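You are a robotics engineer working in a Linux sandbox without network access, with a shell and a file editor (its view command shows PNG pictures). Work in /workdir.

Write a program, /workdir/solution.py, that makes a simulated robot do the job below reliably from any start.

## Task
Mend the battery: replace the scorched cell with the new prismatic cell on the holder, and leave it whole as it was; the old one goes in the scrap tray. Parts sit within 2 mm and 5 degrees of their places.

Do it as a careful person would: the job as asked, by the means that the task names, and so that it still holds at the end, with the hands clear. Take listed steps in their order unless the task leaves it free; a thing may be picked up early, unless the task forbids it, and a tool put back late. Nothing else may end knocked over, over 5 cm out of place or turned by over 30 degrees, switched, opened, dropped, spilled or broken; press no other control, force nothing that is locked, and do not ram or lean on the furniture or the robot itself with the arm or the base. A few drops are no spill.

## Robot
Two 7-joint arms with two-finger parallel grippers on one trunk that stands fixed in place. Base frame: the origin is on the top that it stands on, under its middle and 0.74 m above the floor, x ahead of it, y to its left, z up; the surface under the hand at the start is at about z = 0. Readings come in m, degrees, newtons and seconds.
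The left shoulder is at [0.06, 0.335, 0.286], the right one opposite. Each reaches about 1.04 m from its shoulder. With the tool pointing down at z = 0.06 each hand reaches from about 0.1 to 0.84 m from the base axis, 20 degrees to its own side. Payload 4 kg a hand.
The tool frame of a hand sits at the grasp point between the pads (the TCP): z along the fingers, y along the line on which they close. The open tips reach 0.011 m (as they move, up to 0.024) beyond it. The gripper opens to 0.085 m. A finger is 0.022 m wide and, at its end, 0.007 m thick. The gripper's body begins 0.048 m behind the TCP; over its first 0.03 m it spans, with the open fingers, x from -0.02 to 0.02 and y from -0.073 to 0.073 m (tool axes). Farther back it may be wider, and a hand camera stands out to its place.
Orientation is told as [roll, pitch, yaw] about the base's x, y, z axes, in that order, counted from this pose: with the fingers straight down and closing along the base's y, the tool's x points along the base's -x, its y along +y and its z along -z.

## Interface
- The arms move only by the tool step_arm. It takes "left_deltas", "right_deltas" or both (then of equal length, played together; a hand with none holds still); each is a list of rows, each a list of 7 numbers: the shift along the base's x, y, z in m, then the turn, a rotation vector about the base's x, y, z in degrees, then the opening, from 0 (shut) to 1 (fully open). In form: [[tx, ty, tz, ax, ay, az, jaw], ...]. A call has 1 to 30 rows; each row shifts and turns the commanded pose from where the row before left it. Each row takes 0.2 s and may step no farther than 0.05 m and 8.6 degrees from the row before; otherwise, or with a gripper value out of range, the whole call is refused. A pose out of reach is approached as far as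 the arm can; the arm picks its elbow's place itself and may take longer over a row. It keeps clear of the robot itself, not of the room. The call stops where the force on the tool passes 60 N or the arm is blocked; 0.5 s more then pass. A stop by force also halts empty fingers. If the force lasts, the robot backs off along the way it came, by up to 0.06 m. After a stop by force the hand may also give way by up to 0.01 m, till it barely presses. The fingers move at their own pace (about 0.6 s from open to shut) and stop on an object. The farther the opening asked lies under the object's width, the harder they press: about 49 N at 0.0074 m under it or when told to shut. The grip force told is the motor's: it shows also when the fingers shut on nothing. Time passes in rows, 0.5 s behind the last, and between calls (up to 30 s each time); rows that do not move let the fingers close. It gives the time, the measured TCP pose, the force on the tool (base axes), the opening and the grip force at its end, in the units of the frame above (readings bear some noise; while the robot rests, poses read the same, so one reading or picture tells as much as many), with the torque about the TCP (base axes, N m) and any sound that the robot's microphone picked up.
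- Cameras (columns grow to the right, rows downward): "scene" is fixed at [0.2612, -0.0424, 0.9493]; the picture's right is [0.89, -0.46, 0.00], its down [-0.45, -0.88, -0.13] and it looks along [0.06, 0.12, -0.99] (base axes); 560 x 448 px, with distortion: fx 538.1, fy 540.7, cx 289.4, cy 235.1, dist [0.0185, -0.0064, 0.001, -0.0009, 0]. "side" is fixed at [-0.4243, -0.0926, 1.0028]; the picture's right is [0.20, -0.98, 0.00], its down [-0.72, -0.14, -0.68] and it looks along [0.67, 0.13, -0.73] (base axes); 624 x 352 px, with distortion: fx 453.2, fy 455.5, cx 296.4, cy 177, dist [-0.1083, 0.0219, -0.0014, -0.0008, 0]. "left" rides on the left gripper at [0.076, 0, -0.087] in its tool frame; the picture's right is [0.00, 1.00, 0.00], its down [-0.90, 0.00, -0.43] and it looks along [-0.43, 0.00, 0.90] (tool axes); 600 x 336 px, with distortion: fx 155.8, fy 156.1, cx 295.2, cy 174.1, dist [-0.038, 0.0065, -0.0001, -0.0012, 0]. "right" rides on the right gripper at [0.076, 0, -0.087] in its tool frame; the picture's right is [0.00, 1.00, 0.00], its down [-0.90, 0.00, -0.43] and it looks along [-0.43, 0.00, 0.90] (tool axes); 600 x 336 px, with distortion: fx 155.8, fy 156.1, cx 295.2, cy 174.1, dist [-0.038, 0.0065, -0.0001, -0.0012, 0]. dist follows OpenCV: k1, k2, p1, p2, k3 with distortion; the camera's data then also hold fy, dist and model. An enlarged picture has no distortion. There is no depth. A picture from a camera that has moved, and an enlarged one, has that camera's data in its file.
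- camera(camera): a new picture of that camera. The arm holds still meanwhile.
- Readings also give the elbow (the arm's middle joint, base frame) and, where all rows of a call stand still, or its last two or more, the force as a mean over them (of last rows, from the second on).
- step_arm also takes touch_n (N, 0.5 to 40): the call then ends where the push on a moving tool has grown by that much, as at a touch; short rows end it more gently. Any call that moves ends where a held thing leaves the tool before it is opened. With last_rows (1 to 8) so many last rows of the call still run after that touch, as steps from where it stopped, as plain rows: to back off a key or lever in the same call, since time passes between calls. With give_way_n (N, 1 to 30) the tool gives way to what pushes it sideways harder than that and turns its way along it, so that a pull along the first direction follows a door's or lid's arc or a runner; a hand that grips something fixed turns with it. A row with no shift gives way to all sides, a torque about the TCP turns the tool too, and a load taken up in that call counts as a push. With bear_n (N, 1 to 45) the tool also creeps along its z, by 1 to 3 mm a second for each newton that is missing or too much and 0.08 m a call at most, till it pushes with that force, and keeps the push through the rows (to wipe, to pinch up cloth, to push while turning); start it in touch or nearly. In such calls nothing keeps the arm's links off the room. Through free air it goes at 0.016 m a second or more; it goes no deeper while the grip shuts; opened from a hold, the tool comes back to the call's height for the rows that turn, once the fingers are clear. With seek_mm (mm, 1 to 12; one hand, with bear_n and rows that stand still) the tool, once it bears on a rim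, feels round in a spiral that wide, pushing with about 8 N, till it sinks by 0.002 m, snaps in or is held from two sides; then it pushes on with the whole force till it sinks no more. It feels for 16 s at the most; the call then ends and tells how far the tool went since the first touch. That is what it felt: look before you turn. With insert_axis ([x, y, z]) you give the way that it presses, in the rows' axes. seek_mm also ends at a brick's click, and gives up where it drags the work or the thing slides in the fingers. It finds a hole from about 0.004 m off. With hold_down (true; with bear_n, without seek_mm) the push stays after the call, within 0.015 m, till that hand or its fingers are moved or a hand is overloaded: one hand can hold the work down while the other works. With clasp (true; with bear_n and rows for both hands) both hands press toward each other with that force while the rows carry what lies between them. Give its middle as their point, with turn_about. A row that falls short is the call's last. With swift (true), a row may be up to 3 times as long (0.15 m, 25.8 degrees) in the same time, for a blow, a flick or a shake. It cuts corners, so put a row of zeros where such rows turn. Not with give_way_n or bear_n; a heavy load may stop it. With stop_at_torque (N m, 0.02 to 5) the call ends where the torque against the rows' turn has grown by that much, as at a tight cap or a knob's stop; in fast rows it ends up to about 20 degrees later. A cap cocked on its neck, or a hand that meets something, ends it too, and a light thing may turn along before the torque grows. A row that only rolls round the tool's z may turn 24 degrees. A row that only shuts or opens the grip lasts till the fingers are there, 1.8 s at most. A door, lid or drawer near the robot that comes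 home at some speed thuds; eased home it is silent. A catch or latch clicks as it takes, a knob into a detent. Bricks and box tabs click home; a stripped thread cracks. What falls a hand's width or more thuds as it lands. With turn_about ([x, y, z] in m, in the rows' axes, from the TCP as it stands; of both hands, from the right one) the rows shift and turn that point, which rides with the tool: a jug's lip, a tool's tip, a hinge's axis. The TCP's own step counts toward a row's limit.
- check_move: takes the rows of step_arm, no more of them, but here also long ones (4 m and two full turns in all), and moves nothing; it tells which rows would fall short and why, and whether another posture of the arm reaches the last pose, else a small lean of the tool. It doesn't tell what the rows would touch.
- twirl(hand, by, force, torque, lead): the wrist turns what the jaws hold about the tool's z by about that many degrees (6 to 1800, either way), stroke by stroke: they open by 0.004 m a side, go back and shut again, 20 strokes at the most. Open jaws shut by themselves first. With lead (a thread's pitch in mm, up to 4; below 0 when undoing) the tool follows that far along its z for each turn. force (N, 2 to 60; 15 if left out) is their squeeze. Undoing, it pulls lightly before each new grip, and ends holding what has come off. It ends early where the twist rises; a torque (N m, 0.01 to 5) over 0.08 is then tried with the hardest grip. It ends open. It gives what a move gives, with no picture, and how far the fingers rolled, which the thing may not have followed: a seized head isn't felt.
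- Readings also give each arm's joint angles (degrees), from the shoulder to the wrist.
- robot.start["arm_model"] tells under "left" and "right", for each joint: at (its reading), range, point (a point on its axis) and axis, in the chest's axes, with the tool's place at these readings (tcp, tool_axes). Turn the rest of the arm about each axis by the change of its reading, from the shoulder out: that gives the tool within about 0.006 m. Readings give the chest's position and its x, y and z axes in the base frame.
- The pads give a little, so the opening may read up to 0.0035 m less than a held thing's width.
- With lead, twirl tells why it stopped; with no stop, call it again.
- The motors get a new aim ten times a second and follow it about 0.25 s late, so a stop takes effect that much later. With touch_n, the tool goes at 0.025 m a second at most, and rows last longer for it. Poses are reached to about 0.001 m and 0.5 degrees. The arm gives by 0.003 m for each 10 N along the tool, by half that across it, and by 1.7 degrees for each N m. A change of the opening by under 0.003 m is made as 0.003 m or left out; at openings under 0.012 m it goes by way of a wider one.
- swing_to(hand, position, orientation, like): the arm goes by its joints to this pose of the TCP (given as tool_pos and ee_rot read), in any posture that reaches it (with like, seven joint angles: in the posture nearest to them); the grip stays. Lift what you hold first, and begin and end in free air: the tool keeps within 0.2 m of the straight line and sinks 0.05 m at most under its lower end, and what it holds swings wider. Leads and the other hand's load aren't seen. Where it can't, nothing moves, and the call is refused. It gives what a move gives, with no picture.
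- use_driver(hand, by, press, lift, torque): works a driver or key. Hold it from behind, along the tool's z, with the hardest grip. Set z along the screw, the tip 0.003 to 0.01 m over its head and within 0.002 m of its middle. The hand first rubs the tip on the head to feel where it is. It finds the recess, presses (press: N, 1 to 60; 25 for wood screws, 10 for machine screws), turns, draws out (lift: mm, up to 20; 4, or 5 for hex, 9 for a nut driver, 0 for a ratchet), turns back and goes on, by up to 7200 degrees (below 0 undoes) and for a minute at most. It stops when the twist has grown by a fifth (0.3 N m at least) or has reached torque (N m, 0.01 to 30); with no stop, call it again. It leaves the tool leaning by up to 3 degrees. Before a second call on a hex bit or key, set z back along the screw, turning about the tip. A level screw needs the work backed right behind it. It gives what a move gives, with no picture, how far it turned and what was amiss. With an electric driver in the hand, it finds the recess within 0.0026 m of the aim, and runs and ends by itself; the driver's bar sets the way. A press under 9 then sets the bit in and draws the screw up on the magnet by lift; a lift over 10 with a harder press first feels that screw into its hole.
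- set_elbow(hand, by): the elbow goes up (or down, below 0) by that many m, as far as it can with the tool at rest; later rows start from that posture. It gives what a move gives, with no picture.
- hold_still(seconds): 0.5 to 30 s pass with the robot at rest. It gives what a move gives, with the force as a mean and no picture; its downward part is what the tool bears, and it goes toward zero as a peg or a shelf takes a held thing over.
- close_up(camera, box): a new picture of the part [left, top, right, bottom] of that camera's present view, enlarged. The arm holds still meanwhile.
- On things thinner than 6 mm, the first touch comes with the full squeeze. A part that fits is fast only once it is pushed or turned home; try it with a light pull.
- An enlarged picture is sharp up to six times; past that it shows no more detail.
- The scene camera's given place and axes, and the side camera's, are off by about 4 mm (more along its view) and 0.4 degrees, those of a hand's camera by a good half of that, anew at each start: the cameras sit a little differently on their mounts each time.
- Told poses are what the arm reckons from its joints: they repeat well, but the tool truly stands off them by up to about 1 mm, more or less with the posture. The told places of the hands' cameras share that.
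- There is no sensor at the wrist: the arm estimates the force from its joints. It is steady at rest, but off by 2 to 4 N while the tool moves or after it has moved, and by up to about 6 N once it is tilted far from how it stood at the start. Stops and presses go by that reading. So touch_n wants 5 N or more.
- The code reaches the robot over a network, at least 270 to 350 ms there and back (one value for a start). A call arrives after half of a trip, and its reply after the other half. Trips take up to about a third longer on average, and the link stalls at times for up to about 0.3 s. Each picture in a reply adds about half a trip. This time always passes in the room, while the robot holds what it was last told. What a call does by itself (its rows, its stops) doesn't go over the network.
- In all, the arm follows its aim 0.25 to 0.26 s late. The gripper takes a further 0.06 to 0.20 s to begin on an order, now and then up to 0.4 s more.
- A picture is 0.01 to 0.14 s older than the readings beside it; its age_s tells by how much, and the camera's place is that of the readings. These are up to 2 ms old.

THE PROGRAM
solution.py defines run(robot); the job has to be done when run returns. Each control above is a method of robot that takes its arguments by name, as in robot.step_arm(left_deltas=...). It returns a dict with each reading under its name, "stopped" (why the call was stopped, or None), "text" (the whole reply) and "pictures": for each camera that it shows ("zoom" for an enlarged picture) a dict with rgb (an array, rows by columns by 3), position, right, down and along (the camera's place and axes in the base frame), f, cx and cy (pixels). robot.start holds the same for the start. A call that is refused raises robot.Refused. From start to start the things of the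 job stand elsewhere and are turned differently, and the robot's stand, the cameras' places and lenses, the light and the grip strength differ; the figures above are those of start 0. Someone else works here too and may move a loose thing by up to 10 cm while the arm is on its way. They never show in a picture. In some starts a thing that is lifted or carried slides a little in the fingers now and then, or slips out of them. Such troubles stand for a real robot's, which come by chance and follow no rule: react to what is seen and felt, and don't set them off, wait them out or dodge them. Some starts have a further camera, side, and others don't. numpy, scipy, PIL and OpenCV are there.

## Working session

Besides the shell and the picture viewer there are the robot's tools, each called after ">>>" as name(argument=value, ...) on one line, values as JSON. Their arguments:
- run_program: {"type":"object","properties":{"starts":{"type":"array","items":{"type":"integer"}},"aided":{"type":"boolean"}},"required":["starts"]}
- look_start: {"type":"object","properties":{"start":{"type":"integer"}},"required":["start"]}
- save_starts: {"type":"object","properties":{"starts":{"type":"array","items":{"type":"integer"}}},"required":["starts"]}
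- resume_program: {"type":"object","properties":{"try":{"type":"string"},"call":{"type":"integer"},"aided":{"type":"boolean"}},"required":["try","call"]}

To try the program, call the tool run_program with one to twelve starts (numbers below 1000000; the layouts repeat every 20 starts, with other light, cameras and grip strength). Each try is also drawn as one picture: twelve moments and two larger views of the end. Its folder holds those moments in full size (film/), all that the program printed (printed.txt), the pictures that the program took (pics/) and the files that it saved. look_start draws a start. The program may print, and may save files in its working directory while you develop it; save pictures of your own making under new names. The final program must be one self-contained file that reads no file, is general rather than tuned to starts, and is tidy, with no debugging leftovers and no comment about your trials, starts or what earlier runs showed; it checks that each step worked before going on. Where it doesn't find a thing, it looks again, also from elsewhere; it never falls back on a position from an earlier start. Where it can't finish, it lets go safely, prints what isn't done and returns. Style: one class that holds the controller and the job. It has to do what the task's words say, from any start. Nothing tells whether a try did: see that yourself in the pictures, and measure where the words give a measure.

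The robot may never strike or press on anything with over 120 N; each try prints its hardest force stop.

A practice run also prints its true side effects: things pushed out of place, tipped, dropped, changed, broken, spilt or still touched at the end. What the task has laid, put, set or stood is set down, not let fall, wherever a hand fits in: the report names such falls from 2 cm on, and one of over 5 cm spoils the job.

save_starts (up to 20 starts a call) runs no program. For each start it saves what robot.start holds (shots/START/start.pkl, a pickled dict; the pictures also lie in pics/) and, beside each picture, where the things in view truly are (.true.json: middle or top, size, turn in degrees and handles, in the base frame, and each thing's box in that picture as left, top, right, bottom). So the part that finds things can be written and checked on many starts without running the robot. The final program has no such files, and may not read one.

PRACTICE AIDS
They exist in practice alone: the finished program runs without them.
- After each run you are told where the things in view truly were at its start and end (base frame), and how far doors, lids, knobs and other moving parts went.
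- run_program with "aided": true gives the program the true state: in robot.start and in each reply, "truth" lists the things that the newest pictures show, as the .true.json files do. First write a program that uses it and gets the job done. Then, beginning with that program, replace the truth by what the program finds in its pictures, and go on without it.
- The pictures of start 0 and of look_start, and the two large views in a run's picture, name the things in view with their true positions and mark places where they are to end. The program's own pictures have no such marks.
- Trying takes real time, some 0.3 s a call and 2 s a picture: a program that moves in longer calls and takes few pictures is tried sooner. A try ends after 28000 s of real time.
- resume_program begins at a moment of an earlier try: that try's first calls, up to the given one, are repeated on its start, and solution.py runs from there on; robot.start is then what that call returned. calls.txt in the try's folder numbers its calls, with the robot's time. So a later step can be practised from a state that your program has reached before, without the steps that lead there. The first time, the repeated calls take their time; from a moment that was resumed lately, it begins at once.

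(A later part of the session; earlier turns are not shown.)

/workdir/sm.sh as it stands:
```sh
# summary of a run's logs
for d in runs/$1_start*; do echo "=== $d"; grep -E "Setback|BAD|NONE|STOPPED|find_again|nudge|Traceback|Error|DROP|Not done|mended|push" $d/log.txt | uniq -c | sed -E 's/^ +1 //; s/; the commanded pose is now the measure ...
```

>>> run_program(starts=[35,36,37,40], aided=true)

```text
start 35: the program ran to its end; ended at 775 s after 408 calls; force stops 0; side effects: none; picture: runs/028_start35/film.png
truly, at the start (base frame, m): battery case middle [0.242, -0.14, 0.031], turned -76.0 degrees; prismatic cell middle [0.141, -0.09, 0.044], turned -101.0 degrees; battery case lid middle [0.242, -0.14, 0.087], turned -76.0 degrees; scrap tray top [0.25, 0.17, 0.004], turned -90.0 degrees; leaflet middle [0.508, -0.111, 0.133], turned -74.0 degrees; seal bin middle [0.56, -0.63, 0.025], turned -90.0 degrees; holder middle [0.23, -0.32, 0.011], turned -90.0 degrees; scrap tray middle [0.25, 0.17, 0.015], turned -90.0 degrees
truly, at the end (base frame, m): battery case middle [0.242, -0.14, 0.031], turned -77.0 degrees; prismatic cell middle [0.232, -0.099, 0.048], turned -77.0 degrees; prismatic cell middle [0.239, -0.127, 0.048], turned 103.0 degrees; prismatic cell middle [0.245, -0.154, 0.048], turned -77.0 degrees; prismatic cell middle [0.252, -0.181, 0.048], turned 103.0 degrees; contact bridge middle [0.242, -0.14, 0.095], turned -77.0 degrees; battery case lid middle [0.242, -0.14, 0.087], turned -77.0 degrees; scorched cell middle [0.25, 0.17, 0.048], turned 135.0 degrees; scrap tray top [0.25, 0.17, 0.004], turned -90.0 degrees; holder middle [0.23, -0.32, 0.011], turned -90.0 degrees; scrap tray middle [0.25, 0.17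, 0.015], turned -90.0 degrees; seal bin middle [0.56, -0.63, 0.025], turned -90.0 degrees; tag bin middle [0.56, 0.43, 0.025], turned -90.0 degrees; leaflet middle [0.508, -0.111, 0.133], turned -74.0 degrees
The battery is mended.

start 36: the program ran to its end; ended at 806 s after 389 calls; force stops 0; side effects: none; picture: runs/028_start36/film.png
truly, at the start (base frame, m): battery case middle [0.301, 0.081, 0.031], turned -117.0 degrees; prismatic cell middle [0.116, -0.255, 0.044], turned -90.0 degrees; battery case lid middle [0.301, 0.081, 0.087], turned -117.0 degrees; scrap tray top [0.3, 0.27, 0.004], turned -90.0 degrees; leaflet middle [0.526, -0.103, 0.133], turned -80.0 degrees; holder middle [0.28, -0.22, 0.011], turned -90.0 degrees; tag bin middle [0.61, 0.53, 0.025], turned -90.0 degrees; scrap tray middle [0.3, 0.27, 0.015], turned -90.0 degrees
truly, at the end (base frame, m): battery case middle [0.303, 0.081, 0.031], turned -117.0 degrees; prismatic cell middle [0.322, 0.119, 0.048], turned -117.0 degrees; prismatic cell middle [0.309, 0.094, 0.048], turned 63.0 degrees; prismatic cell middle [0.297, 0.069, 0.048], turned -118.0 degrees; prismatic cell middle [0.284, 0.044, 0.048], turned 63.0 degrees; contact bridge middle [0.303, 0.081, 0.095], turned -117.0 degrees; battery case lid middle [0.303, 0.081, 0.087], turned -117.0 degrees; scorched cell middle [0.29, 0.271, 0.048], turned -45.0 degrees; scrap tray top [0.3, 0.27, 0.004], turned -90.0 degrees; holder middle [0.28, -0.22, 0.011], turned -90.0 degrees; leaflet middle [0.526, -0.103, 0.133], turned -80.0 degrees; scrap tray middle [0.3, 0.27, 0.015], turned -90.0 degrees
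The battery is mended.

start 37: the program ran to its end; ended at 1167 s after 546 calls; force stops 0; side effects: none; picture: runs/028_start37/film.png
truly, at the start (base frame, m): battery case middle [0.231, -0.146, 0.031], turned -136.0 degrees; prismatic cell middle [0.38, -0.298, 0.044], turned 13.0 degrees; battery case lid middle [0.231, -0.146, 0.087], turned -136.0 degrees; scrap tray top [0.3, 0.12, 0.004], turned -90.0 degrees; leaflet middle [0.539, -0.041, 0.133], turned -90.0 degrees; holder middle [0.28, -0.37, 0.011], turned -90.0 degrees; seal bin middle [0.61, -0.68, 0.025], turned -90.0 degrees; scrap tray middle [0.3, 0.12, 0.015], turned -90.0 degrees
truly, at the end (base frame, m): battery case middle [0.277, -0.248, 0.031], turned 170.0 degrees; prismatic cell middle [0.318, -0.256, 0.048], turned 170.0 degrees; prismatic cell middle [0.29, -0.251, 0.048], turned -10.0 degrees; prismatic cell middle [0.263, -0.246, 0.048], turned 170.0 degrees; prismatic cell middle [0.235, -0.241, 0.048], turned -10.0 degrees; contact bridge middle [0.277, -0.248, 0.095], turned 170.0 degrees; battery case lid middle [0.277, -0.248, 0.087], turned 170.0 degrees; scorched cell middle [0.301, 0.119, 0.048], turned 135.0 degrees; scrap tray top [0.3, 0.12, 0.004], turned -90.0 degrees; scrap tray middle [0.3, 0.12, 0.015], turned -90.0 degrees; tag bin middle [0.61, 0.38, 0.025], turned -90.0 degrees
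The battery is mended.

start 40: the program ran to its end; ended at 632 s after 332 calls; force stops 0; side effects: none; picture: runs/028_start40/film.png
truly, at the start (base frame, m): battery case middle [0.361, -0.012, 0.031], turned -104.0 degrees; prismatic cell middle [0.247, 0.029, 0.044], turned 110.0 degrees; battery case lid middle [0.361, -0.012, 0.087], turned -104.0 degrees; scrap tray top [0.457, 0.155, 0.004], turned 151.0 degrees; leaflet middle [0.473, -0.18, 0.133], turned -133.0 degrees; scrap tray middle [0.457, 0.155, 0.015], turned 151.0 degrees; holder middle [0.219, -0.106, 0.011], turned -135.0 degrees
truly, at the end (base frame, m): battery case middle [0.356, 0.019, 0.031], turned -107.0 degrees; prismatic cell middle [0.369, 0.059, 0.048], turned -108.0 degrees; prismatic cell middle [0.36, 0.032, 0.048], turned 72.0 degrees; prismatic cell middle [0.352, 0.006, 0.048], turned -107.0 degrees; prismatic cell middle [0.343, -0.021, 0.048], turned 72.0 degrees; contact bridge middle [0.356, 0.019, 0.095], turned -108.0 degrees; battery case lid middle [0.356, 0.019, 0.087], turned -107.0 degrees; scorched cell middle [0.459, 0.154, 0.048], turned 16.0 degrees; scrap tray top [0.457, 0.155, 0.004], turned 151.0 degrees; leaflet middle [0.473, -0.18, 0.133], turned -133.0 degrees; holder middle [0.219, -0.106, 0.011], turned -135.0 degrees; seal bin middle [0.233, -0.559, 0.025], turned -135.0 degrees
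The battery is mended.
```

```bash
cd /workdir; sh sm.sh 028 230
```

```text
=== runs/028_start35
[123 216s] DROP-SHIFT battery [85.5 -5.8  0. ]
[131 231s] look battery [0.03, 0.0] NONE d[85.7 -4.8  0. ] yaw-6.5 tilt0.0/0.0 BAD
Setback: the battery is not where it was
[145 258s] find_again battery (([ 241.8, -138.9,    0.2]), 0, (), 'd[0.8 0.1 0.2] yaw0.3 tilt0.0/0.0') TRUE [([0.241, -0.139, 0.031], -77.0, 0), ([0.42, 0.191, 0.039], -16.0, 0)]
[148 270s] DROP-SHIFT tray [-18.8 -59.3   0. ]
[183 339s] look tray [0.01, 0.0] NONE d[-16.8 -57.3  -0. ] yaw6.5 tilt0.0/0.0 BAD
Setback: the tray is not where it was
[196 369s] find_again tray (([249.7, 169.3,   1.7]), 0, (), 'd[-0.3 -0.7  1.7] yaw0.1 tilt0.0/0.0') TRUE [([0.25, 0.17, 0.015], -90.0, 0)]
[295 542s] DROP-SHIFT battery [76.  38.6  0. ]
[311 572s] look battery [0.02, 0.0] NONE d[75.4 39.3  0.1] yaw5.5 tilt0.0/0.0 BAD
Setback: the battery is not where it was
[320 592s] inspect battery [ 317.4 -100.7    0. ] [] NONE d[75.4 39.3  0. ] yaw5.5 tilt0.0/0.0 BAD
[343 644s] find_again battery False TRUE [([0.242, -0.14, 0.031], -77.0, 0), ([0.412, 0.333, 0.453], -108.0, 0)]
Setback: cannot find the battery
[353 664s] inspect battery [ 317.4 -100.7    0. ] [] NONE d[75.4 39.3  0. ] yaw5.5 tilt0.0/0.0 BAD
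[371 702s] find_again battery False TRUE [([0.242, -0.14, 0.031], -77.0, 0), ([0.412, 0.333, 0.453], -108.0, 0)]
Setback: cannot find the battery
[379 721s] find_again battery (([ 242.6, -139.8,   -0.2]), 0, (), 'd[ 0.6  0.2 -0.2] yaw0.2 tilt0.0/0.0') TRUE [([0.242, -0.14, 0.031], -77.0, 0), ([0.412, 0.333, 0.453], -108.0, 0)]
The battery is mended.
=== runs/028_start36
[76 148s] DROP-SHIFT battery [-64.9  -3.4   0. ]
[85 171s] look battery [0.01, 0.06] NONE d[-64.   -4.3  -0.2] yaw167.6 tilt0.0/0.0 BAD
Setback: the battery is not where it was
[99 215s] find_again battery (([301.1,  81. ,  -1. ]), 0, (), 'd[ 0.1  0.  -1. ] yaw-179.6 tilt0.0/0.0 BAD') TRUE [([0.301, 0.081, 0.031], -118.0, 0), ([0.35, -0.349, 0.039], -118.0, 0)]
[138 294s] DROP-SHIFT tray [-47.2 -10.9   0. ]
[173 373s] look tray [0.38, 0.0] moved 19.9 d[-27.2  -0.4   1.4] yaw0.0 tilt0.0/0.0 BAD
Setback: the tray has been moved
[180 389s] look tray [0.41, 0.34] moved 18.0 d[-9.2  0.   1.4] yaw0.1 tilt0.0/0.0 BAD
[197 419s] DROP-SHIFT battery [-63.2  19.7   0. ]
[247 534s] look battery [0.03, 0.01] NONE d[-64.   19.6  -0.3] yaw10.7 tilt0.0/0.0 BAD
Setback: the battery is not where it was
[256 554s] find_again battery (([301.2,  80.1,  -0.6]), 0, (), 'd[-0.8  0.1 -0.6] yaw0.6 tilt0.0/0.0') TRUE [([0.302, 0.08, 0.031], -118.0, 0), ([0.35, -0.349, 0.039], -118.0, 0)]
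Setback: the new cell does not go home
[297 633s] look bridge [0.33, 0.08] NONE d[ -3.8 -52.4   0.3] yaw-0.1 tilt0.0/0.0 BAD
Setback: the bridge is not where it was
[306 654s] find_again bridge (([343.7, -48.8,   0.2]), 0, (), 'd[-0.3  0.2  0.2] yaw-0.1 tilt0.0/0.0') TRUE [([0.344, -0.049, 0.01], -118.0, 0)]
The battery is mended.
=== runs/028_start37
[37 58s] DROP-SHIFT battery [-22.7  50.6   0. ]
[53 107s] look battery [0.0, 0.0] NONE d[-23.7  48.6  -0. ] yaw3.5 tilt0.0/0.0 BAD
Setback: the battery is not where it was
[61 117s] inspect battery [ 232. -146.    0.] [0.24, 0.24, 0.01, 0.02, 0.01, 0.02] NONE d[ 1. -0. -0.] yaw0.0 tilt0.0/0.0
[105 213s] find_again battery False TRUE [([0.273, -0.248, 0.031], 171.0, 0), ([0.273, -0.248, 0.087], 171.0, 0)]
Setback: cannot find the battery
[113 234s] find_again battery (([ 273.3, -247.3,   -0.2]), 0, (), 'd[ 0.3  0.7 -0.2] yaw0.3 tilt0.0/0.0') TRUE [([0.273, -0.248, 0.031], 171.0, 0), ([0.273, -0.248, 0.087], 171.0, 0)]
      3 Setback: the left arm finds no free way
[207 429s]     swing_to STOPPED: stopped (right hand): the held thing left the tool ['heard: thud']
Setback: the bridge slipped out of the right hand
[222 464s] find_again bridge (([ 329.1, -145.2,    0.6]), 0, ('lid',), 'd[-0.9 -0.2  0.6] yaw-0.2 tilt0.0/0.0') TRUE [([0.33, -0.145, 0.01], -155.0, 0)]
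[224 476s] DROP-SHIFT tray [ 1.3 42.2  0. ]
[262 562s] look tray [0.11, 0.05] NONE d[ 3.3 42.2 -0. ] yaw11.8 tilt0.0/0.0 BAD
Setback: the tray is not where it was
[279 602s] find_again tray (([299.8, 119.7,   1.2]), 0, (), 'd[-0.2 -0.3  1.2] yaw-0.1 tilt0.0/0.0') TRUE [([0.3, 0.12, 0.015], -90.0, 0)]
[359 759s] push_clear bridge
[359 759s] pushed False
Setback: no hand could get at the bridge where it lay
[370 781s] find_again bridge (([ 330.3, -144.9,    3.9]), 5, ('lid',), 'd[ 0.5 -0.7  3.9] yaw-0.0 tilt4.8/0.0') TRUE [([0.33, -0.145, 0.01], -155.0, 0)]
[370 781s] push_clear bridge
[370 781s] pushed False
Setback: no hand could get at the bridge where it lay
[378 805s] find_again bridge (([ 330.2, -145.1,    4. ]), 3, ('lid',), 'd[ 0.2 -0.7  3.9] yaw0.1 tilt3.5/0.0') TRUE [([0.33, -0.145, 0.01], -155.0, 0)]
[378 805s] push_clear bridge
[378 805s] pushed False
Setback: no hand could get at the bridge where it lay
[386 830s] inspect bridge [ 328. -146.    0.] [0.52, 0.36, 0.36, 0.16, 0.38, 0.37, 0.56, 0.57, 0.57, 0.56, 0.58, 0.42, 0.57, 0.56, 0.62, 0.43, 0.62] d[ 0.5 -0.8  3.7] yaw-0.0 tilt5.3/0.0 BAD
[386 830s] find_again bridge (([ 330.3, -144.9,    3.7]), 5, ('lid',), 'd[ 0.5 -0.8  3.7] yaw-0.0 tilt5.3/0.0 BAD') TRUE [([0.33, -0.145, 0.01], -155.0, 0)]
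[386 830s] push_clear bridge
[386 830s] pushed False
Setback: no hand could get at the bridge where it lay
[402 880s] find_again bridge (([ 329.2, -145. ,    0.2]), 0, ('lid',), 'd[-0.8 -0.   0.2] yaw-0.1 tilt0.0/0.0') TRUE [([0.33, -0.145, 0.01], -155.0, 0)]
[402 880s] push_clear bridge
[402 880s] pushed False
Setback: no hand could get at the bridge where it lay
[411 909s] find_again bridge (([ 330.1, -144.1,    1.4]), 0, ('lid',), 'd[0.1 0.9 1.4] yaw-0.1 tilt0.0/0.0') TRUE [([0.33, -0.145, 0.01], -155.0, 0)]
[411 909s] push_clear bridge
[419 937s] pushed True
Setback: no hand could get at the bridge where it lay
[432 962s] find_again bridge (([ 359.3, -161.6,   -1.1]), 0, ('battery',), 'd[ 0.3 -0.6 -1.1] yaw0.5 tilt0.0/0.0') TRUE [([0.359, -0.161, 0.01], -130.0, 0)]
The battery is mended.
=== runs/028_start40
[31 54s] DROP-SHIFT battery [11.8 46.5  0. ]
[45 101s] look battery [0.31, 0.05] NONE d[ 5.8 36.5 -0. ] yaw-14.3 tilt0.0/0.0 BAD
Setback: the battery is not where it was
[62 136s] find_again battery (([357.4,  20.1,  -0.6]), 0, (), 'd[-0.6  1.1 -0.6] yaw0.3 tilt0.0/0.0') TRUE [([0.358, 0.019, 0.031], -109.0, 0), ([0.358, 0.019, 0.087], -109.0, 0)]
[147 292s] DROP-SHIFT tray [77.8 -7.1  0. ]
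[179 363s] look tray [0.04, 0.0] NONE d[78.8 -8.1 -0. ] yaw0.3 tilt0.0/0.0 BAD
Setback: the tray is not where it was
[191 385s] find_again tray (([457.9, 155.1,   1. ]), 0, (), 'd[0.9 0.1 1. ] yaw-0.6 tilt0.0/0.0') TRUE [([0.457, 0.155, 0.015], 151.0, 0)]
[238 471s] DROP-SHIFT battery [-71.1  39.3   0. ]
[252 495s] look battery [0.0, 0.01] NONE d[-72.1  39.2  -0.3] yaw12.0 tilt0.0/0.0 BAD
Setback: the battery is not where it was
[263 520s] inspect battery [354.  18.   0.] [0.62, 0.62, 0.61, 0.11, 0.16, 0.07] d[ 0.  -0.9 -0.3] yaw-179.9 tilt0.0/0.0 BAD
[263 520s] find_again battery (([355. ,  17.1,  -0.3]), 0, (), 'd[ 0.  -0.9 -0.3] yaw0.1 tilt0.0/0.0') TRUE [([0.355, 0.018, 0.031], -107.0, 0), ([0.261, 0.211, 0.039], -48.0, 0)]
The battery is mended.
```

```bash
cd /workdir && cat build.sh && wc -l src/*.py && cat src/a_head.py
```

```text
cd /workdir; cat src/a_head.py src/b_core.py src/c_*.py $1 > solution.py 2>/dev/null; python3 -c "import solution"
   745 src/a_head.py
   415 src/b_core.py
   248 src/c_look.py
   544 src/c_work.py
    28 src/x_drop.py
    90 src/x_log.py
    22 src/x_res.py
    19 src/x_res18.py
    32 src/x_res18b.py
    21 src/x_shift.py
  2164 total
"""Mend the battery: swap its scorched cell for the new one and close it again.

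One hand holds the case while the other pulls off the lid and the contact bridge and draws the
scorched cell.  Things are found by matching box models to the pictures, and every grasp and every
fit is lined up with a close view from the working hand.  Lengths are in metres, angles in degrees
and poses are 4 x 4 matrices; the part models are written in millimetres.
"""
import collections
import itertools

import cv2
import numpy as np
from scipy import ndimage
from scipy.sparse.csgraph import dijkstra
from scipy.spatial.distance import cdist
from scipy.spatial.transform import Rotation

HANDS = ("right", "left")
SIDES = {"right": -1, "left": 1}
OTHER = {"left": "right", "right": "left"}
FULL_OPENING = 0.085
GREY, GREEN, WHITE, DARK, BLUE, RED, ORANGE, KNOWN = range(8)
DOWN = np.diag([-1.0, 1.0, -1.0, 1.0])
JOINT_WEIGHTS = np.array([1, 1.2, 0.8, 1, 0.6, 0.7, 0.35])
SURVEY_HEIGHT, SURVEY_FLOOR = 0.35, 0.28
SURVEY_STANDS = (((0.46, 0.2, 180), (0.24, 0.04, 135), (0.33, 0.38, 0)),
                 ((0.5, 0.04, 180), (0.18, 0.1, 45), (0.4, 0.3, 90)))
TRAVEL_GAP, WORK_GAP = 0.02, 0.003
ATTEMPTS = 12
LEAST_SHARE, LEAST_AGREEMENT = 0.32, 0.1
LEAST_SCORE = {"battery": 0.2, "lid": 0.2, "bridge": 0.1, "new cell": -0.04, "old cell": -0.04, "tray": 0.15, "holder": 0.05}


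# ---------------------------------------------------------------------------------- geometry
def pose(place=(0, 0, 0), yaw=0.0, pitch=0.0, roll=0.0):
    matrix = np.eye(4)
    matrix[:3, :3] = Rotation.from_euler("xyz", [roll, pitch, yaw], degrees=True).as_matrix()
    matrix[:3, 3] = place
    return matrix


def inverse(matrix):
    return np.linalg.inv(matrix)


def carry(matrix, points):
    """Points of a frame (or of a stack of frames) in the frame above it."""
    return np.asarray(points) @ np.swapaxes(matrix[..., :3, :3], -1, -2) + matrix[..., None, :3, 3]


def shifted(matrix, shift):
    result = matrix.copy()
    result[:3, 3] += shift
    return result


def raised(matrix, height):
    return shifted(matrix, (0, 0, height))


def yaw_of(matrix):
    return np.degrees(np.arctan2(matrix[1, 0], matrix[0, 0]))


def tilt_of(matrix):
    return np.degrees(np.arccos(np.clip(matrix[2, 2], -1, 1)))


def turn_between(first, second):
    return Rotation.from_matrix(second[:3, :3] @ first[:3, :3].T).as_rotvec(degrees=True)


def is_level(matrix):
    """Whether a pose lies square on one of its faces."""
    return np.abs(matrix[2, :3]).max() > 0.9995


def apart(first, second):
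    """Distance and angle between two poses."""
    return np.linalg.norm(second[:3, 3] - first[:3, 3]), np.linalg.norm(turn_between(first, second))


def nearer_way_round(where, other):
    """A pose or the same turned end for end, whichever is more like another."""
    return min(where, where @ FLIP, key=lambda each: apart(each, other)[1])


def backed(tool, distance):
    """A tool pose drawn back along its fingers."""
    return shifted(tool, -distance * tool[:3, 2])


def line_through(poses, stride=0.02, turn=8.0):
    """The given poses with others filled in between them."""
    result = [poses[0]]
    for first, second in zip(poses, poses[1:]):
        distance, angle = apart(first, second)
        count = int(max(distance / stride, angle / turn)) + 1
        for share in np.arange(1, count + 1) / count:
            step = shifted(first, share * (second[:3, 3] - first[:3, 3]))
            rotation = Rotation.from_rotvec(share * turn_between(first, second), degrees=True)
            step[:3, :3] = rotation.as_matrix() @ first[:3, :3]
            result.append(step)
    return np.array(result)


def grid(*axes):
    return np.stack(np.meshgrid(*axes, indexing="ij"), -1).reshape(-1, len(axes))


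def box_corners(box):
    return grid(*np.transpose(box))


def box_distance(box, points):
    excess = np.abs(points - box.mean(0)) - (box[1] - box[0]) / 2
    return np.linalg.norm(np.maximum(excess, 0), axis=-1) + np.minimum(excess.max(-1), 0)


def box_hides(box, points, eye):
    """Whether the box lies on the line from each point to the eye."""
    sight = eye - points + 1e-12
    first, second = (box[0] - points) / sight, (box[1] - points) / sight
    enter, leave = np.minimum(first, second).max(-1), np.maximum(first, second).min(-1)
    return (enter < leave) & (leave > 0)


def beads(first, second, count):
    shares = np.linspace(0, 1, count)[:, None]
    return np.asarray(first)[..., None, :] * (1 - shares) + np.asarray(second)[..., None, :] * shares


# ------------------------------------------------------------------------------- part models
def block(middle, size, colour, marks=(), corner=0.0, outlined=True):
    """A coloured box.  Marks are (middle, size, colour[, "round"]) and lie flat on its faces."""
    middle, half = np.array(middle, float), np.array(size) / 2

    def colour_at(points):
        result = np.full(len(points), colour)
        for place, extent, paint, *is_round in marks:
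            offset = np.abs(points - place) / (np.array(extent) / 2 + 0.01)
            result[(np.linalg.norm(offset, axis=1) if is_round else offset.max(1)) <= 1] = paint
        return result

    def spread(centre, reach, pitch):
        counts = np.maximum(1, np.round(2 * reach / pitch)).astype(int)
        return centre + grid(*[(np.arange(n) + 0.5) * 2 / n - 1 for n in counts]) * reach

    def rim(centre, reach, normal, trim):
        for axis, side in itertools.product(np.flatnonzero(normal == 0), (-1, 1)):
            outward = side * np.eye(3)[axis]
            along = np.abs(np.cross(normal, outward))
            points = spread(centre + outward * reach, along * np.maximum(reach - trim - 1, 0), 2.0)
            yield points, np.tile(outward, (len(points), 1)), trim * along[2] / 1000

    spots, edges = [], []
    for normal in np.vstack([np.eye(3), -np.eye(3)]):
        flat = 1 - np.abs(normal)
        face = middle + normal * half
        points = spread(face, flat * half, max(5.0, max(size) / 18))
        spots += [(*p, *normal, c) for p, c in zip(points, colour_at(points))]
        for points, outward, radius in rim(face, half, normal, corner) if outlined else ():
            for p, o, inner, outer in zip(points, outward, colour_at(points - outward),
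                                          colour_at(points - normal)):
                edges.append((*p, *normal, *o, inner, outer, True, radius))
        for place, extent, _, *is_round in marks:
            if abs((place - face) @ normal) > 0.01 or np.dot(extent, normal):
                continue
            borders = rim(np.array(place, float), np.array(extent) / 2, normal, 0)
            if is_round:
                angles = np.arange(12) * np.pi / 6
                outward = np.c_[np.cos(angles), np.sin(angles)] @ np.eye(3)[flat > 0]
                borders = [(place + outward * extent / 2, outward, 0)]
            for points, outward, _ in borders:
                for p, o, inner, outer in zip(points, outward, colour_at(points - 0.4 * outward),
                                              colour_at(points + 0.4 * outward)):
                    if inner != outer and np.all(np.abs(p + 0.4 * o - middle) <= half + 0.01):
                        edges.append((*p, *normal, *o, inner, outer, False, 0))
    spots, edges = np.array(spots), np.array(edges).reshape(-1, 13)
    spots[:, :3] /= 1000
    edges[:, :3] /= 1000
    return {"boxes": np.array([[middle - half, middle + half]]) / 1000, "spots": spots, "edges": edges}


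def joined(colour, *pieces):
    """One model with a main colour from several, each given alone or as (model, pose), turned by half turns only.

    A model has boxes (low and high corner), spots (point, normal, colour) and edges (point, normal
    of the face, way out of the face or mark, inner colour, outer colour, whether it is a box's edge,
    radius of its rounding).
    """
    boxes, spots, edges = [], [], []
    for piece in pieces:
        model, where = piece if isinstance(piece, tuple) else (piece, np.eye(4))
        boxes.append(np.sort(carry(where, model["boxes"]), axis=1))
        for rows, collected, vectors in ((model["spots"], spots, (3,)), (model["edges"], edges, (3, 6))):
            rows = rows.copy()
            rows[:, :3] = carry(where, rows[:, :3])
            for column in vectors:
                rows[:, column:column + 3] = rows[:, column:column + 3] @ where[:3, :3].T
            collected.append(rows)
    boxes = np.vstack(boxes)

    def outside(points):
        return np.all([box_distance(box, points) > 0 for box in boxes], axis=0)

    spots, edges = np.vstack(spots), np.vstack(edges)
    spots, edges = (rows[outside(rows[:, :3] + 0.0005 * rows[:, 3:6])] for rows in (spots, edges))
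    in_shadow = (edges[:, 9] == DARK) & (edges[:, 11] > 0) & (edges[:, 5] > 0)
    edges = edges[~in_shadow | outside(edges[:, :3] + 0.006 * edges[:, 6:9] - 0.001 * edges[:, 3:6])]
    return {"boxes": boxes, "spots": spots, "edges": edges, "colour": colour,
            "bounds": np.array([boxes[:, 0].min(0), boxes[:, 1].max(0)])}


def cell_model(scorched):
    """The plus pole lies toward -y."""
    vent = [((0, 0, 81), (21, 21, 0), ORANGE, "round"), ((0, 0, 81), (13, 13, 0), DARK, "round")]
    faces = [((x, 0, 79), (0, 36, 58), DARK, "round") for x in (-12, 12)]
    if not scorched:
        vent = [((0, 0, 81), (9, 9, 0), WHITE, "round")]
        faces = [((x, 0, 54), (0, 34, 22), WHITE) for x in (-12, 12)]
    cap = [((0, 0, 80.2), (24, 52, 1.6), DARK)] + [((x, 0, 80.2), (0, 52, 1.6), DARK) for x in (-12, 12)]
    marks = [*faces, *cap, *vent, ((0, -15, 81), (18, 15, 0), RED), ((0, 15, 81), (18, 15, 0), DARK),
             ((0, -26, 73), (14, 0, 10), RED), ((0, 26, 73), (14, 0, 10), DARK)]
    studs = [block((0, y, 84.5), (8, 8, 7), WHITE, outlined=False) for y in (-15, 15)]
    return joined(BLUE, block((0, 0, 40.5), (24, 52, 81), BLUE, marks, corner=2.5), *studs)


CASE = joined(DARK, block((0, 0, 24), (124, 60, 48), DARK, corner=3),
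              block((-58, 0, 55), (3, 48, 14), RED, outlined=False),
              block((58, 0, 55), (3, 48, 14), GREY, outlined=False))
LID = joined(WHITE, block((0, 0, 31), (124, 60, 62), WHITE, corner=3,
                   marks=[((s * x, 0, 62), (2, 34, 0), DARK) for s in (-1, 1) for x in (38, 43, 48, 53)]),
             block((0, 0, 69.5), (56, 14, 15), WHITE, outlined=False))
BRIDGE = joined(ORANGE, block((0, 0, 3), (108, 50, 6), ORANGE, corner=3,
                      marks=[((-42, -15, 6), (20, 16.5, 0), RED), ((42, -15, 6), (20, 16.5, 0), DARK)]),
                block((0, 0, 13), (66, 12, 14), ORANGE, outlined=False))
MODELS = {"lid": LID, "bridge": BRIDGE, "new cell": cell_model(False), "old cell": cell_model(True),
          "tray": joined(RED, block((0, 0, 15), (150, 120, 30), RED, corner=6)),
          "holder": joined(WHITE, block((0, 0, 11), (70, 86, 22), WHITE, [((0, 0, 22), (26, 54, 0), DARK)], 5))}
LID["spots"][LID["spots"][:, 5] < 0, 6] = GREY  # its open side may be lit or in shadow
MODELS["tray"]["solids"] = np.array([[(-75, y, 0), (75, y + 4, 30)] for y in (-60, 56)]
                                    + [[(x, -60, 0), (x + 4, 60, 30)] for x in (-75, 71)]) / 1000
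LID_SEAT, BRIDGE_SEAT = pose((0, 0, 0.048)), pose((0, 0, 0.085))
POCKETS = [pose((x, 0, 0.004), 180 * (i % 2)) for i, x in enumerate((-0.042, -0.014, 0.014, 0.042))]
FLIP = pose(yaw=180)
WORK_GRIPS = {"lid": (0.087, 0.014, 0.036), "bridge": (0.031, 0.012, 0.036),
              "new cell": (0.07, 0.052, 0.074), "old cell": (0.07, 0.052, 0.074)}
HOLD_LEANS = ((46, 180), (38, 180), (62, 0), (53, 0))
BENCH_MIDDLE = (0.36, 0)
HOLD_ROOM = np.array([(-0.2, -0.075, 0), (0.2, 0.075, 0.2)])
ON_A_FACE = ((90, 0), (-90, 0), (0, 90), (0, -90), (0, 180))
OTHER_RESTS = {"lid": (*ON_A_FACE, (0, 144), (0, -144)), "bridge": ((0, 142), (0, -142), (0, 180)),
               "new cell": ON_A_FACE, "old cell": ON_A_FACE}
TIPPING_BACK = {"lid": ((25, 0), (-25, 0)), "bridge": ((0, 55), (0, -55), (55, 0), (-55, 0))}
LIFTS = {"lid": 0.085, "bridge": 0.05, "new cell": 0.115, "old cell": 0.115}


def stood(name, turns):
    """A part turned by each of some (pitch, roll) and stood on a level top."""
    result = []
    for pitch, roll in turns:
        turn = pose(pitch=pitch, roll=roll)
        corners = carry(turn, np.vstack([box_corners(box) for box in MODELS.get(name, CASE)["boxes"]]))
        middle = (corners.min(0) + corners.max(0)) / 2
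        result.append(shifted(turn, (-middle[0], -middle[1], -corners[:, 2].min())))
    return result


def rests(name):
    """The poses in which a part can lie on a level top, the upright one first."""
    return stood(name, [(0, 0), *OTHER_RESTS.get(name, ())])


def ways_up(name):
    """The poses in which a part may be let go, in ranks: upright, tipping upright by itself, any other."""
    others = [rest for rest in rests(name)[1:] if rest[2, 2] > -0.9]
    return stood(name, [(0, 0)]), stood(name, TIPPING_BACK.get(name, ())), others


def tips_back(place):
    return 10 < tilt_of(place) < 75


def settled(name, place):
    """Where a part comes to rest when it is let go at a place."""
    if not tips_back(place):
        return place
    corners = box_corners(MODELS[name]["boxes"][0])
    heights = carry(place, corners)[:, 2]
    pivot = corners[heights < heights.min() + 0.001].mean(0, keepdims=True)
    upright = pose(yaw=yaw_of(place))
    return shifted(upright, (carry(place, pivot) - carry(upright, pivot))[0] * (1, 1, 0))


# ------------------------------------------------------------------------ shape of the robot
def tip_reach(opening):
    """How far the fingertips stand beyond the TCP."""
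    return 0.024 - 0.057 + np.sqrt(0.057 ** 2 - (opening / 2 - 0.006) ** 2)


def hand_balls(opening):
    """Balls (x, y, z, radius) in the tool frame that cover a hand, its camera and its wrist."""
    half, tip = opening / 2, tip_reach(opening)
    finger = [(x, half + 0.004, tip - z, 0.005) for x in (-0.006, 0.006) for z in (0.005, 0.018, 0.032)]
    finger += [(0, half + 0.011, tip - 0.022, 0.01), (0, half + 0.016, tip - 0.048, 0.015),
               (0, 0.041 + 0.4 * half, -0.052, 0.015), (0, 0.055, -0.076, 0.017),
               (0, 0.01 + half / 2, -0.056, 0.019), (0, 0.02, -0.075, 0.026), (0.064, 0.028, -0.153, 0.02)]
    body = [(0, 0, z, 0.042) for z in (-0.11, -0.14, -0.175, -0.21, -0.25)]
    body += [(-0.045, 0, -0.097, 0.019), (-0.045, 0, -0.112, 0.019), (0.081, 0, -0.101, 0.022),
             (0.052, 0, -0.117, 0.012), (0.064, 0, -0.153, 0.02), (0, 0, -0.3, 0.05)]
    return np.vstack([finger, np.array(finger) * (1, -1, 1, 1), body])
< truncated lines 326-493 >
...es(model, poses, views, count, surroundings=1.0):
    """How well the model's colours, and the bare mat round it, fit the pictures at each pose."""
    rng, table = np.random.default_rng(0), agreements()
    spots = model["spots"][rng.permutation(len(model["spots"]))[:count]]
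    low, high = model["bounds"]
    halo = rng.uniform(low - 0.03, high + 0.03, (20 * count, 3))
    gap = box_distance(model["bounds"], halo)
    halo = halo[(gap > 0.004) & (gap < 0.016)][:count // 2]
    total, weight = np.zeros(len(poses)), np.zeros(len(poses))
    for view in views:
        eye = carry(inverse(poses), view["eye"][None])
        sight = eye - spots[:, :3]
        facing = np.maximum((sight * spots[:, 3:6]).sum(-1) / np.linalg.norm(sight, axis=-1), 1e-9)
        seen = labels_at(view, carry(poses, spots[:, :3]))
        inner = (table[spots[:, 6].astype(int), seen] * facing).sum(1) / facing.sum(1)
        shown = ((seen >= 0) * facing).sum(1) / facing.sum(1)
        around = labels_at(view, carry(poses, halo))
        clear = (around >= 0) & ~box_hides(model["bounds"], halo, eye)
        outer = (clear * ((around == model["colour"]) + 0.25 * ~is_bare(around))).sum(1) / (clear.sum(1) + 1)
        total += inner - surroundings * shown * outer
        weight += shown
    return total / (weight + 0.3)


def is_bare(labels):
    return (labels == GREEN) | (labels >= KNOWN)


def sinking(model, poses, solid):
    """How deep a part at each of some poses would sink into the bench or over some solid points."""
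    body = model["boxes"][0]
    gaps = np.hstack([box_distance(body, carry(inverse(poses), solid)), carry(poses, box_corners(body))[..., 2]])
    return np.maximum(-gaps.min(1) - 0.002, 0)


def free_rating(model, views, spot, solid):
    """A function that scores any poses near a spot: they are to account for the model's colour there and not sink in."""
    clues, solid = [], solid[np.linalg.norm(solid - spot, axis=1) < 0.08][::3]
    for view in views:
        rows, columns = np.nonzero(view["labels"] == model["colour"])
        rays = np.c_[(np.c_[columns, rows] - view["centre"]) / view["focal"], np.ones(len(rows))] @ view["axes"]
        rays /= np.linalg.norm(rays, axis=1, keepdims=True)
        rays = rays[np.linalg.norm(np.cross(rays, spot - view["eye"]), axis=1) < 0.07]
        clues += [(view["eye"] + rays[::len(rays) // 50 + 1], view["eye"][None])] if len(rays) else []

    def rate(poses, count):
        frames, body = inverse(poses), model["boxes"][0]
        claimed = sum(box_hides(body, carry(frames, far), carry(frames, eye)).mean(1) for far, eye in clues)
        return match_scores(model, poses, views, count) + claimed / len(views) - 40 * sinking(model, poses, solid)

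    return rate


def best_apart(poses, rate, count, distance, angle):
    """A count of the poses that rate best and differ from each other by some distance or angle."""
    scores, chosen = np.concatenate([rate(poses[i:i + 2000]) for i in range(0, len(poses), 2000)]), []
    for candidate in poses[np.argsort(-scores)[:300]]:
        gaps = [apart(candidate, other) for other in chosen]
        if len(chosen) < count and all(gap[0] > distance or gap[1] > angle for gap in gaps):
            chosen.append(candidate)
    return chosen


def ranked(matches):
    return sorted(matches, key=lambda match: -match[0])


def search(model, rests, views, places):
    """The best matches (score, pose) of a model that lies in one of its rests on one of the places."""
    turns, poses = np.array([pose(yaw=yaw) for yaw in range(0, 360, 20)]), []
    for rest in rests:
        middles = places + (0, 0, carry(rest, model["bounds"]).mean(0)[2])
        seen = np.array([labels_at(view, middles) for view in views])
        for place in places[np.sum(seen == model["colour"], 0) > 2 * is_bare(seen).sum(0)]:
            poses.append(pose(place) @ turns @ rest)
    if not poses:
        return []
    guesses = best_apart(np.vstack(poses), lambda some: match_scores(model, some, views, 70), 8, 0.03, 45)
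    return ranked(polish(model, guess, views) for guess in guesses)


def search_freely(model, views, guess, solid):
    """The best matches (score, pose) of a model that lies near a guess in any way, leaning or wedged."""
    spot = carry(guess, model["bounds"]).mean(0)
    axes = [*(middle + np.arange(-0.06, 0.061, 0.006) for middle in spot[:2]), np.arange(0.004, 0.16, 0.006)]
    seen = np.array([labels_at(view, grid(*axes)) for view in views])
    votes = np.where(is_bare(seen), -1.5, 0.5 * (seen >= 0) + 0.5 * (seen == model["colour"])).sum(0)
    middle = grid(*axes)[ndimage.gaussian_filter(votes.reshape([len(axis) for axis in axes]), 2).argmax()]
    rng, poses = np.random.default_rng(0), np.tile(np.eye(4), (20000, 1, 1))
    poses[:16000, :3, :3] = Rotation.from_quat(rng.normal(size=(16000, 4))).as_matrix()
    poses[:16000, :3, 3] = rng.normal(middle, 0.008, (16000, 3))
    poses[16000:, :3, :3] = Rotation.from_rotvec(rng.normal(0, 0.15, (4000, 3))).as_matrix() @ guess[:3, :3]
    poses[16000:, :3, 3] = rng.normal(spot, (0.007, 0.007, 0.02), (4000, 3))
    poses = poses @ pose(-model["bounds"].mean(0))
    rate = free_rating(model, views, middle, solid)
    guesses = best_apart(poses, lambda some: rate(some, 70), 20, 0.015, 25)
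    best = ranked(tumble(model, guess, rate) for guess in guesses)[:3]
    return ranked(tumble(model, twin, rate) for _, guess in best for twin in look_alikes(model, guess))


def look_alikes(model, where):
    """A pose and three others in which a model's body fills about the same space."""
    middle, (_, width, height) = pose(model["boxes"][0].mean(0)), np.ptp(model["boxes"][0], axis=0)
    turns = [pose(roll=90), pose(roll=-90)] if abs(width - height) < 0.004 else [FLIP, pose(pitch=180)]
    return [where @ middle @ turn @ inverse(middle) for turn in (pose(), pose(roll=180), *turns)]


def polish(model, guess, views):
    """Slide and turn a pose on the bench till it matches best."""
    for reach in (0.008, 0.004, 0.004, 0.002):
        middle = carry(guess, model["bounds"]).mean(0) * (1, 1, 0)
        moves = [pose(middle + (x * reach, y * reach, 0), 1000 * reach * turn) @ pose(-middle)
                 for x, y, turn in itertools.product((0, -1, 1), repeat=3)]
        poses = np.array(moves) @ guess
        scores = match_scores(model, poses, views, 400)
        guess = poses[scores.argmax()]
    return scores.max(), guess


def tumble(model, guess, rate):
    """Move and tip a pose freely till it rates best, for a thing that leans on another."""
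    rng, middle = np.random.default_rng(0), pose(model["bounds"].mean(0))
    for reach in (0.008, 0.008, 0.006, 0.004, 0.003, 0.002, 0.001):
        changes = np.vstack([np.zeros(6), rng.normal(0, reach, (250, 6))])
        poses = guess @ middle @ np.array([pose(each[:3], *1500 * each[3:]) for each in changes]) @ inverse(middle)
        scores = rate(poses, 300)
        guess = poses[scores.argmax()]
    return scores.max(), guess


def find_edges(model, where, view, reach, outline_only):
    """For each edge point in sight: the point, its pixel direction across the edge, the pixel at
    which the picture shows the edge (NaN if it doesn't) and the pixels per metre across it."""
    edges = model["edges"]
    eye = carry(inverse(where), view["eye"][None])[0]
    sight = eye - edges[:, :3]
    sight /= np.linalg.norm(sight, axis=1, keepdims=True)
    boxed = edges[:, 11] > 0
    next_face = (sight * edges[:, 6:9]).sum(1)
    keep = ((sight * edges[:, 3:6]).sum(1) > 0.15) & (boxed | (not outline_only))
    keep &= ~(boxed & (next_face > 0) & ((edges[:, 9] == edges[:, 10]) | (next_face < 0.1)))
    for box in model["boxes"]:
        keep &= ~box_hides(box, edges[:, :3] + 0.0003 * edges[:, 3:6], eye)
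    edges, sight = edges[keep], sight[keep]
    corner = edges[:, 3:6] + edges[:, 6:9]
    grazed = np.cross(sight, (0, 0, 1))
    grazed *= np.sign((grazed * corner).sum(1, keepdims=True)) / np.linalg.norm(grazed, axis=1, keepdims=True)
    edges[:, :3] += edges[:, 12:] * (grazed - corner)
    edges = edges[labels_at(view, carry(where, edges[:, :3])) >= 0]
    pixel, along, out = (project(view, carry(where, edges[:, :3] + 1e-4 * way))[0] for way in
                         (0, np.cross(edges[:, 3:6], edges[:, 6:9]), edges[:, 6:9]))
    across = (along - pixel)[:, ::-1] * (1, -1)
    across /= np.linalg.norm(across, axis=1, keepdims=True)
    across *= np.sign(((out - pixel) * across).sum(1, keepdims=True))
    scale = view["focal"][0] / project(view, carry(where, edges[:, :3]))[1]
    if not len(edges):
        return edges[:, :3], across, pixel, scale
    steps = np.arange(-1, 1.001, 0.5 / (span := np.ceil(reach * scale.max()) + 4)) * span
    x, y = np.moveaxis(pixel[:, None] + steps[:, None] * across[:, None], -1, 0).astype(np.float32)
    profile = cv2.remap(view["smooth"], x, y, cv2.INTER_LINEAR, borderMode=cv2.BORDER_REPLICATE)
    labels = cv2.remap(view["labels"], x, y, cv2.INTER_NEAREST, borderMode=cv2.BORDER_REPLICATE) % KNOWN
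    slope = np.linalg.norm(np.roll(profile, -1, 1) - np.roll(profile, 1, 1), axis=-1)
    before, after = np.roll(slope, 1, 1), np.roll(slope, -1, 1)
    inner, outer = np.roll(labels, 4, 1), np.roll(labels, -4, 1)
    fits = (inner == edges[:, 9:10]) & (outer != edges[:, 9:10]) & (slope >= before) & (slope > after) & (slope > 6)
    fits &= np.abs(steps) <= reach * scale[:, None] + 1
    best = (fits * np.sqrt(slope) * np.exp(-(steps / (reach * scale[:, None] + 1)) ** 2)).argmax(1)
    rows = np.arange(len(edges))
    a, b, c = before[rows, best], slope[rows, best], after[rows, best]
    offset = steps[best] + 0.25 * (a - c) / np.minimum(a - 2 * b + c, -1e-6)
    return edges[:, :3], across, pixel + np.where(fits[rows, best], offset, np.nan)[:, None] * across, scale


def fit_edges(model, guess, views, leeway, reach=0.005):
    """Move a pose till the model's edges lie on those of the pictures.

    leeway tells how far the pose may be off, along and about its own x, y and z.  Gives the pose, and
    the share and the number of the edge points in sight that were found where they belong.
    """
    leeway = np.array(leeway, float)

    def moved(change):
        return guess @ pose(change[:3] * leeway[:3], *(change[3:] * leeway[3:])[::-1])

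    def misses(change, found):
        return np.concatenate([((project(view, carry(moved(change), points))[0] - pixel) * across).sum(1) / scale
                               for view, (points, across, pixel, scale) in zip(views, found)])

    change = np.zeros(6)
    for turn, span in enumerate((reach, reach * 0.6, 0.002, 0.0015, 0.001, 0.001)):
        found = [find_edges(model, moved(change), view, span, turn < 2 and reach > 0.003) for view in views]
        for spread in (span, span / 2, span / 4):
            miss = misses(change, found)
            good = np.isfinite(miss)
            slopes = np.array([misses(change + 0.01 * axis, found) - miss for axis in np.eye(6)]).T[good] / 0.01
            weights = 1 / (1 + (miss[good] / spread) ** 2) ** 2 / span ** 2
            change -= np.linalg.solve(slopes.T @ (weights[:, None] * slopes) + np.eye(6),
                                      slopes.T @ (weights * miss[good]) + change)
    hits = np.abs(misses(change, found)) < 0.0006
    return moved(change), hits.sum() / max(len(hits), 40), hits.sum()


def fit_in_hand(model, tool, held, view):
    """The pose of a part that is held between the pads, where it may have slid or turned; None if unclear."""
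    spin = np.abs(held[:3, :3].T)
    leeway = np.r_[spin @ (0.004, 0.001, 0.006), spin @ (0.3, 4, 0.3)]
    slides = grid(np.arange(-0.03, 0.031, 0.005), np.arange(-0.012, 0.03, 0.004), np.arange(-40, 41, 8))
    slid = tool @ np.array([pose((x, 0, z), pitch=pitch) for x, z, pitch in slides]) @ held
    fits = []
    for guess in (tool @ held, *slid[np.argsort(-match_scores(model, slid, [view], 300))[:4]]):
        where, share, _ = fit_edges(model, guess, [view], leeway)
        distance, angle = apart(tool @ held, where)
        doubt = min(15 * distance + 0.01 * angle, 0.25)
        if share > LEAST_SHARE + doubt / 2:
            fits.append((share + match_scores(model, where[None], [view], 400)[0] - doubt, where))
    return ranked(fits)[0][1] if fits else None


def eye_error(views, openings):
    """How far a hand's camera sits from its given place, from the grey sides of its finger pads.

    The views are given in the tool frame.  The long edges of the pads tell the error across the
    fingers, their ends the error along them.
    """
    def contrasts(errors, outward, back, gap):
        """The change of colour across points of the pads' sides, for each of the errors."""
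        result = []
        for (view, opening), side in itertools.product(zip(views, openings), (-1, 1)):
            points = grid([0.011], opening / 2 + np.array(outward), tip_reach(opening) - np.array(back))
            shades = []
            for shift in (np.array(gap), -np.array(gap)):
                pixels = project(view, (points + shift) * (1, side, 1) - errors[:, None])[0].astype(np.float32)
                shades.append(cv2.remap(view["smooth"], pixels, None, cv2.INTER_LINEAR, None, cv2.BORDER_REPLICATE))
            result.append(np.log((shades[0] + 20) / (shades[1] + 20)))
        return np.concatenate(result, 1)

    def strength(changes):
        return np.minimum(np.abs(changes).max(-1), 0.6).mean(1)

    error, along = np.zeros(3), np.linspace(0.013, 0.027, 8)
    for step, gap in ((0.0004, 0.0004), (0.00005, 0.0002)):
        errors = error + step * grid(np.arange(-30, 31), np.arange(-25, 26), [0])
        inner = np.minimum(contrasts(errors, [0.0016], along, (0, gap, 0)), 0.9).mean((1, 2))
        error = errors[(2 * inner + strength(contrasts(errors, [0.0068], along, (0, gap, 0)))).argmax()]
    errors = error + grid([0], [0], np.arange(-0.014, 0.014, 0.0001))
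    tips = strength(contrasts(errors, [0.0008, 0.0025, 0.004, 0.0055], [0.004], (0, 0, 0.0004)))
    return errors[tips.argmax()]


def carve(views):
    """Heights in map cells of all that stands on the mat, and the cells that were never seen through."""
    cells = MAP_ORIGIN + MAP_PITCH * grid(*map(np.arange, (*MAP_SHAPE[:2], MAP_TALLEST)))
    solid = np.ones(len(cells), bool)
    for view in views:
        mat = cv2.erode((view["labels"] == GREEN).astype(np.uint8), np.ones((3, 3)))
        solid[solid] = labels_at(dict(view, labels=mat), cells[solid]) != 1
    solid = solid.reshape(*MAP_SHAPE[:2], -1)
    return np.cumprod(solid, axis=2).sum(2), solid


def bench_of(heights):
    """The map cells inside the outline of the mat."""
    patches = ndimage.label(ndimage.binary_opening(heights == 0, iterations=2))[0]
    mat = patches == np.bincount(patches[patches > 0], minlength=1).argmax()
    outline = cv2.convexHull(np.argwhere(mat)[:, ::-1].astype(np.int32))
    return cv2.fillConvexPoly(np.zeros(heights.shape, np.uint8), outline, 1) > 0
```

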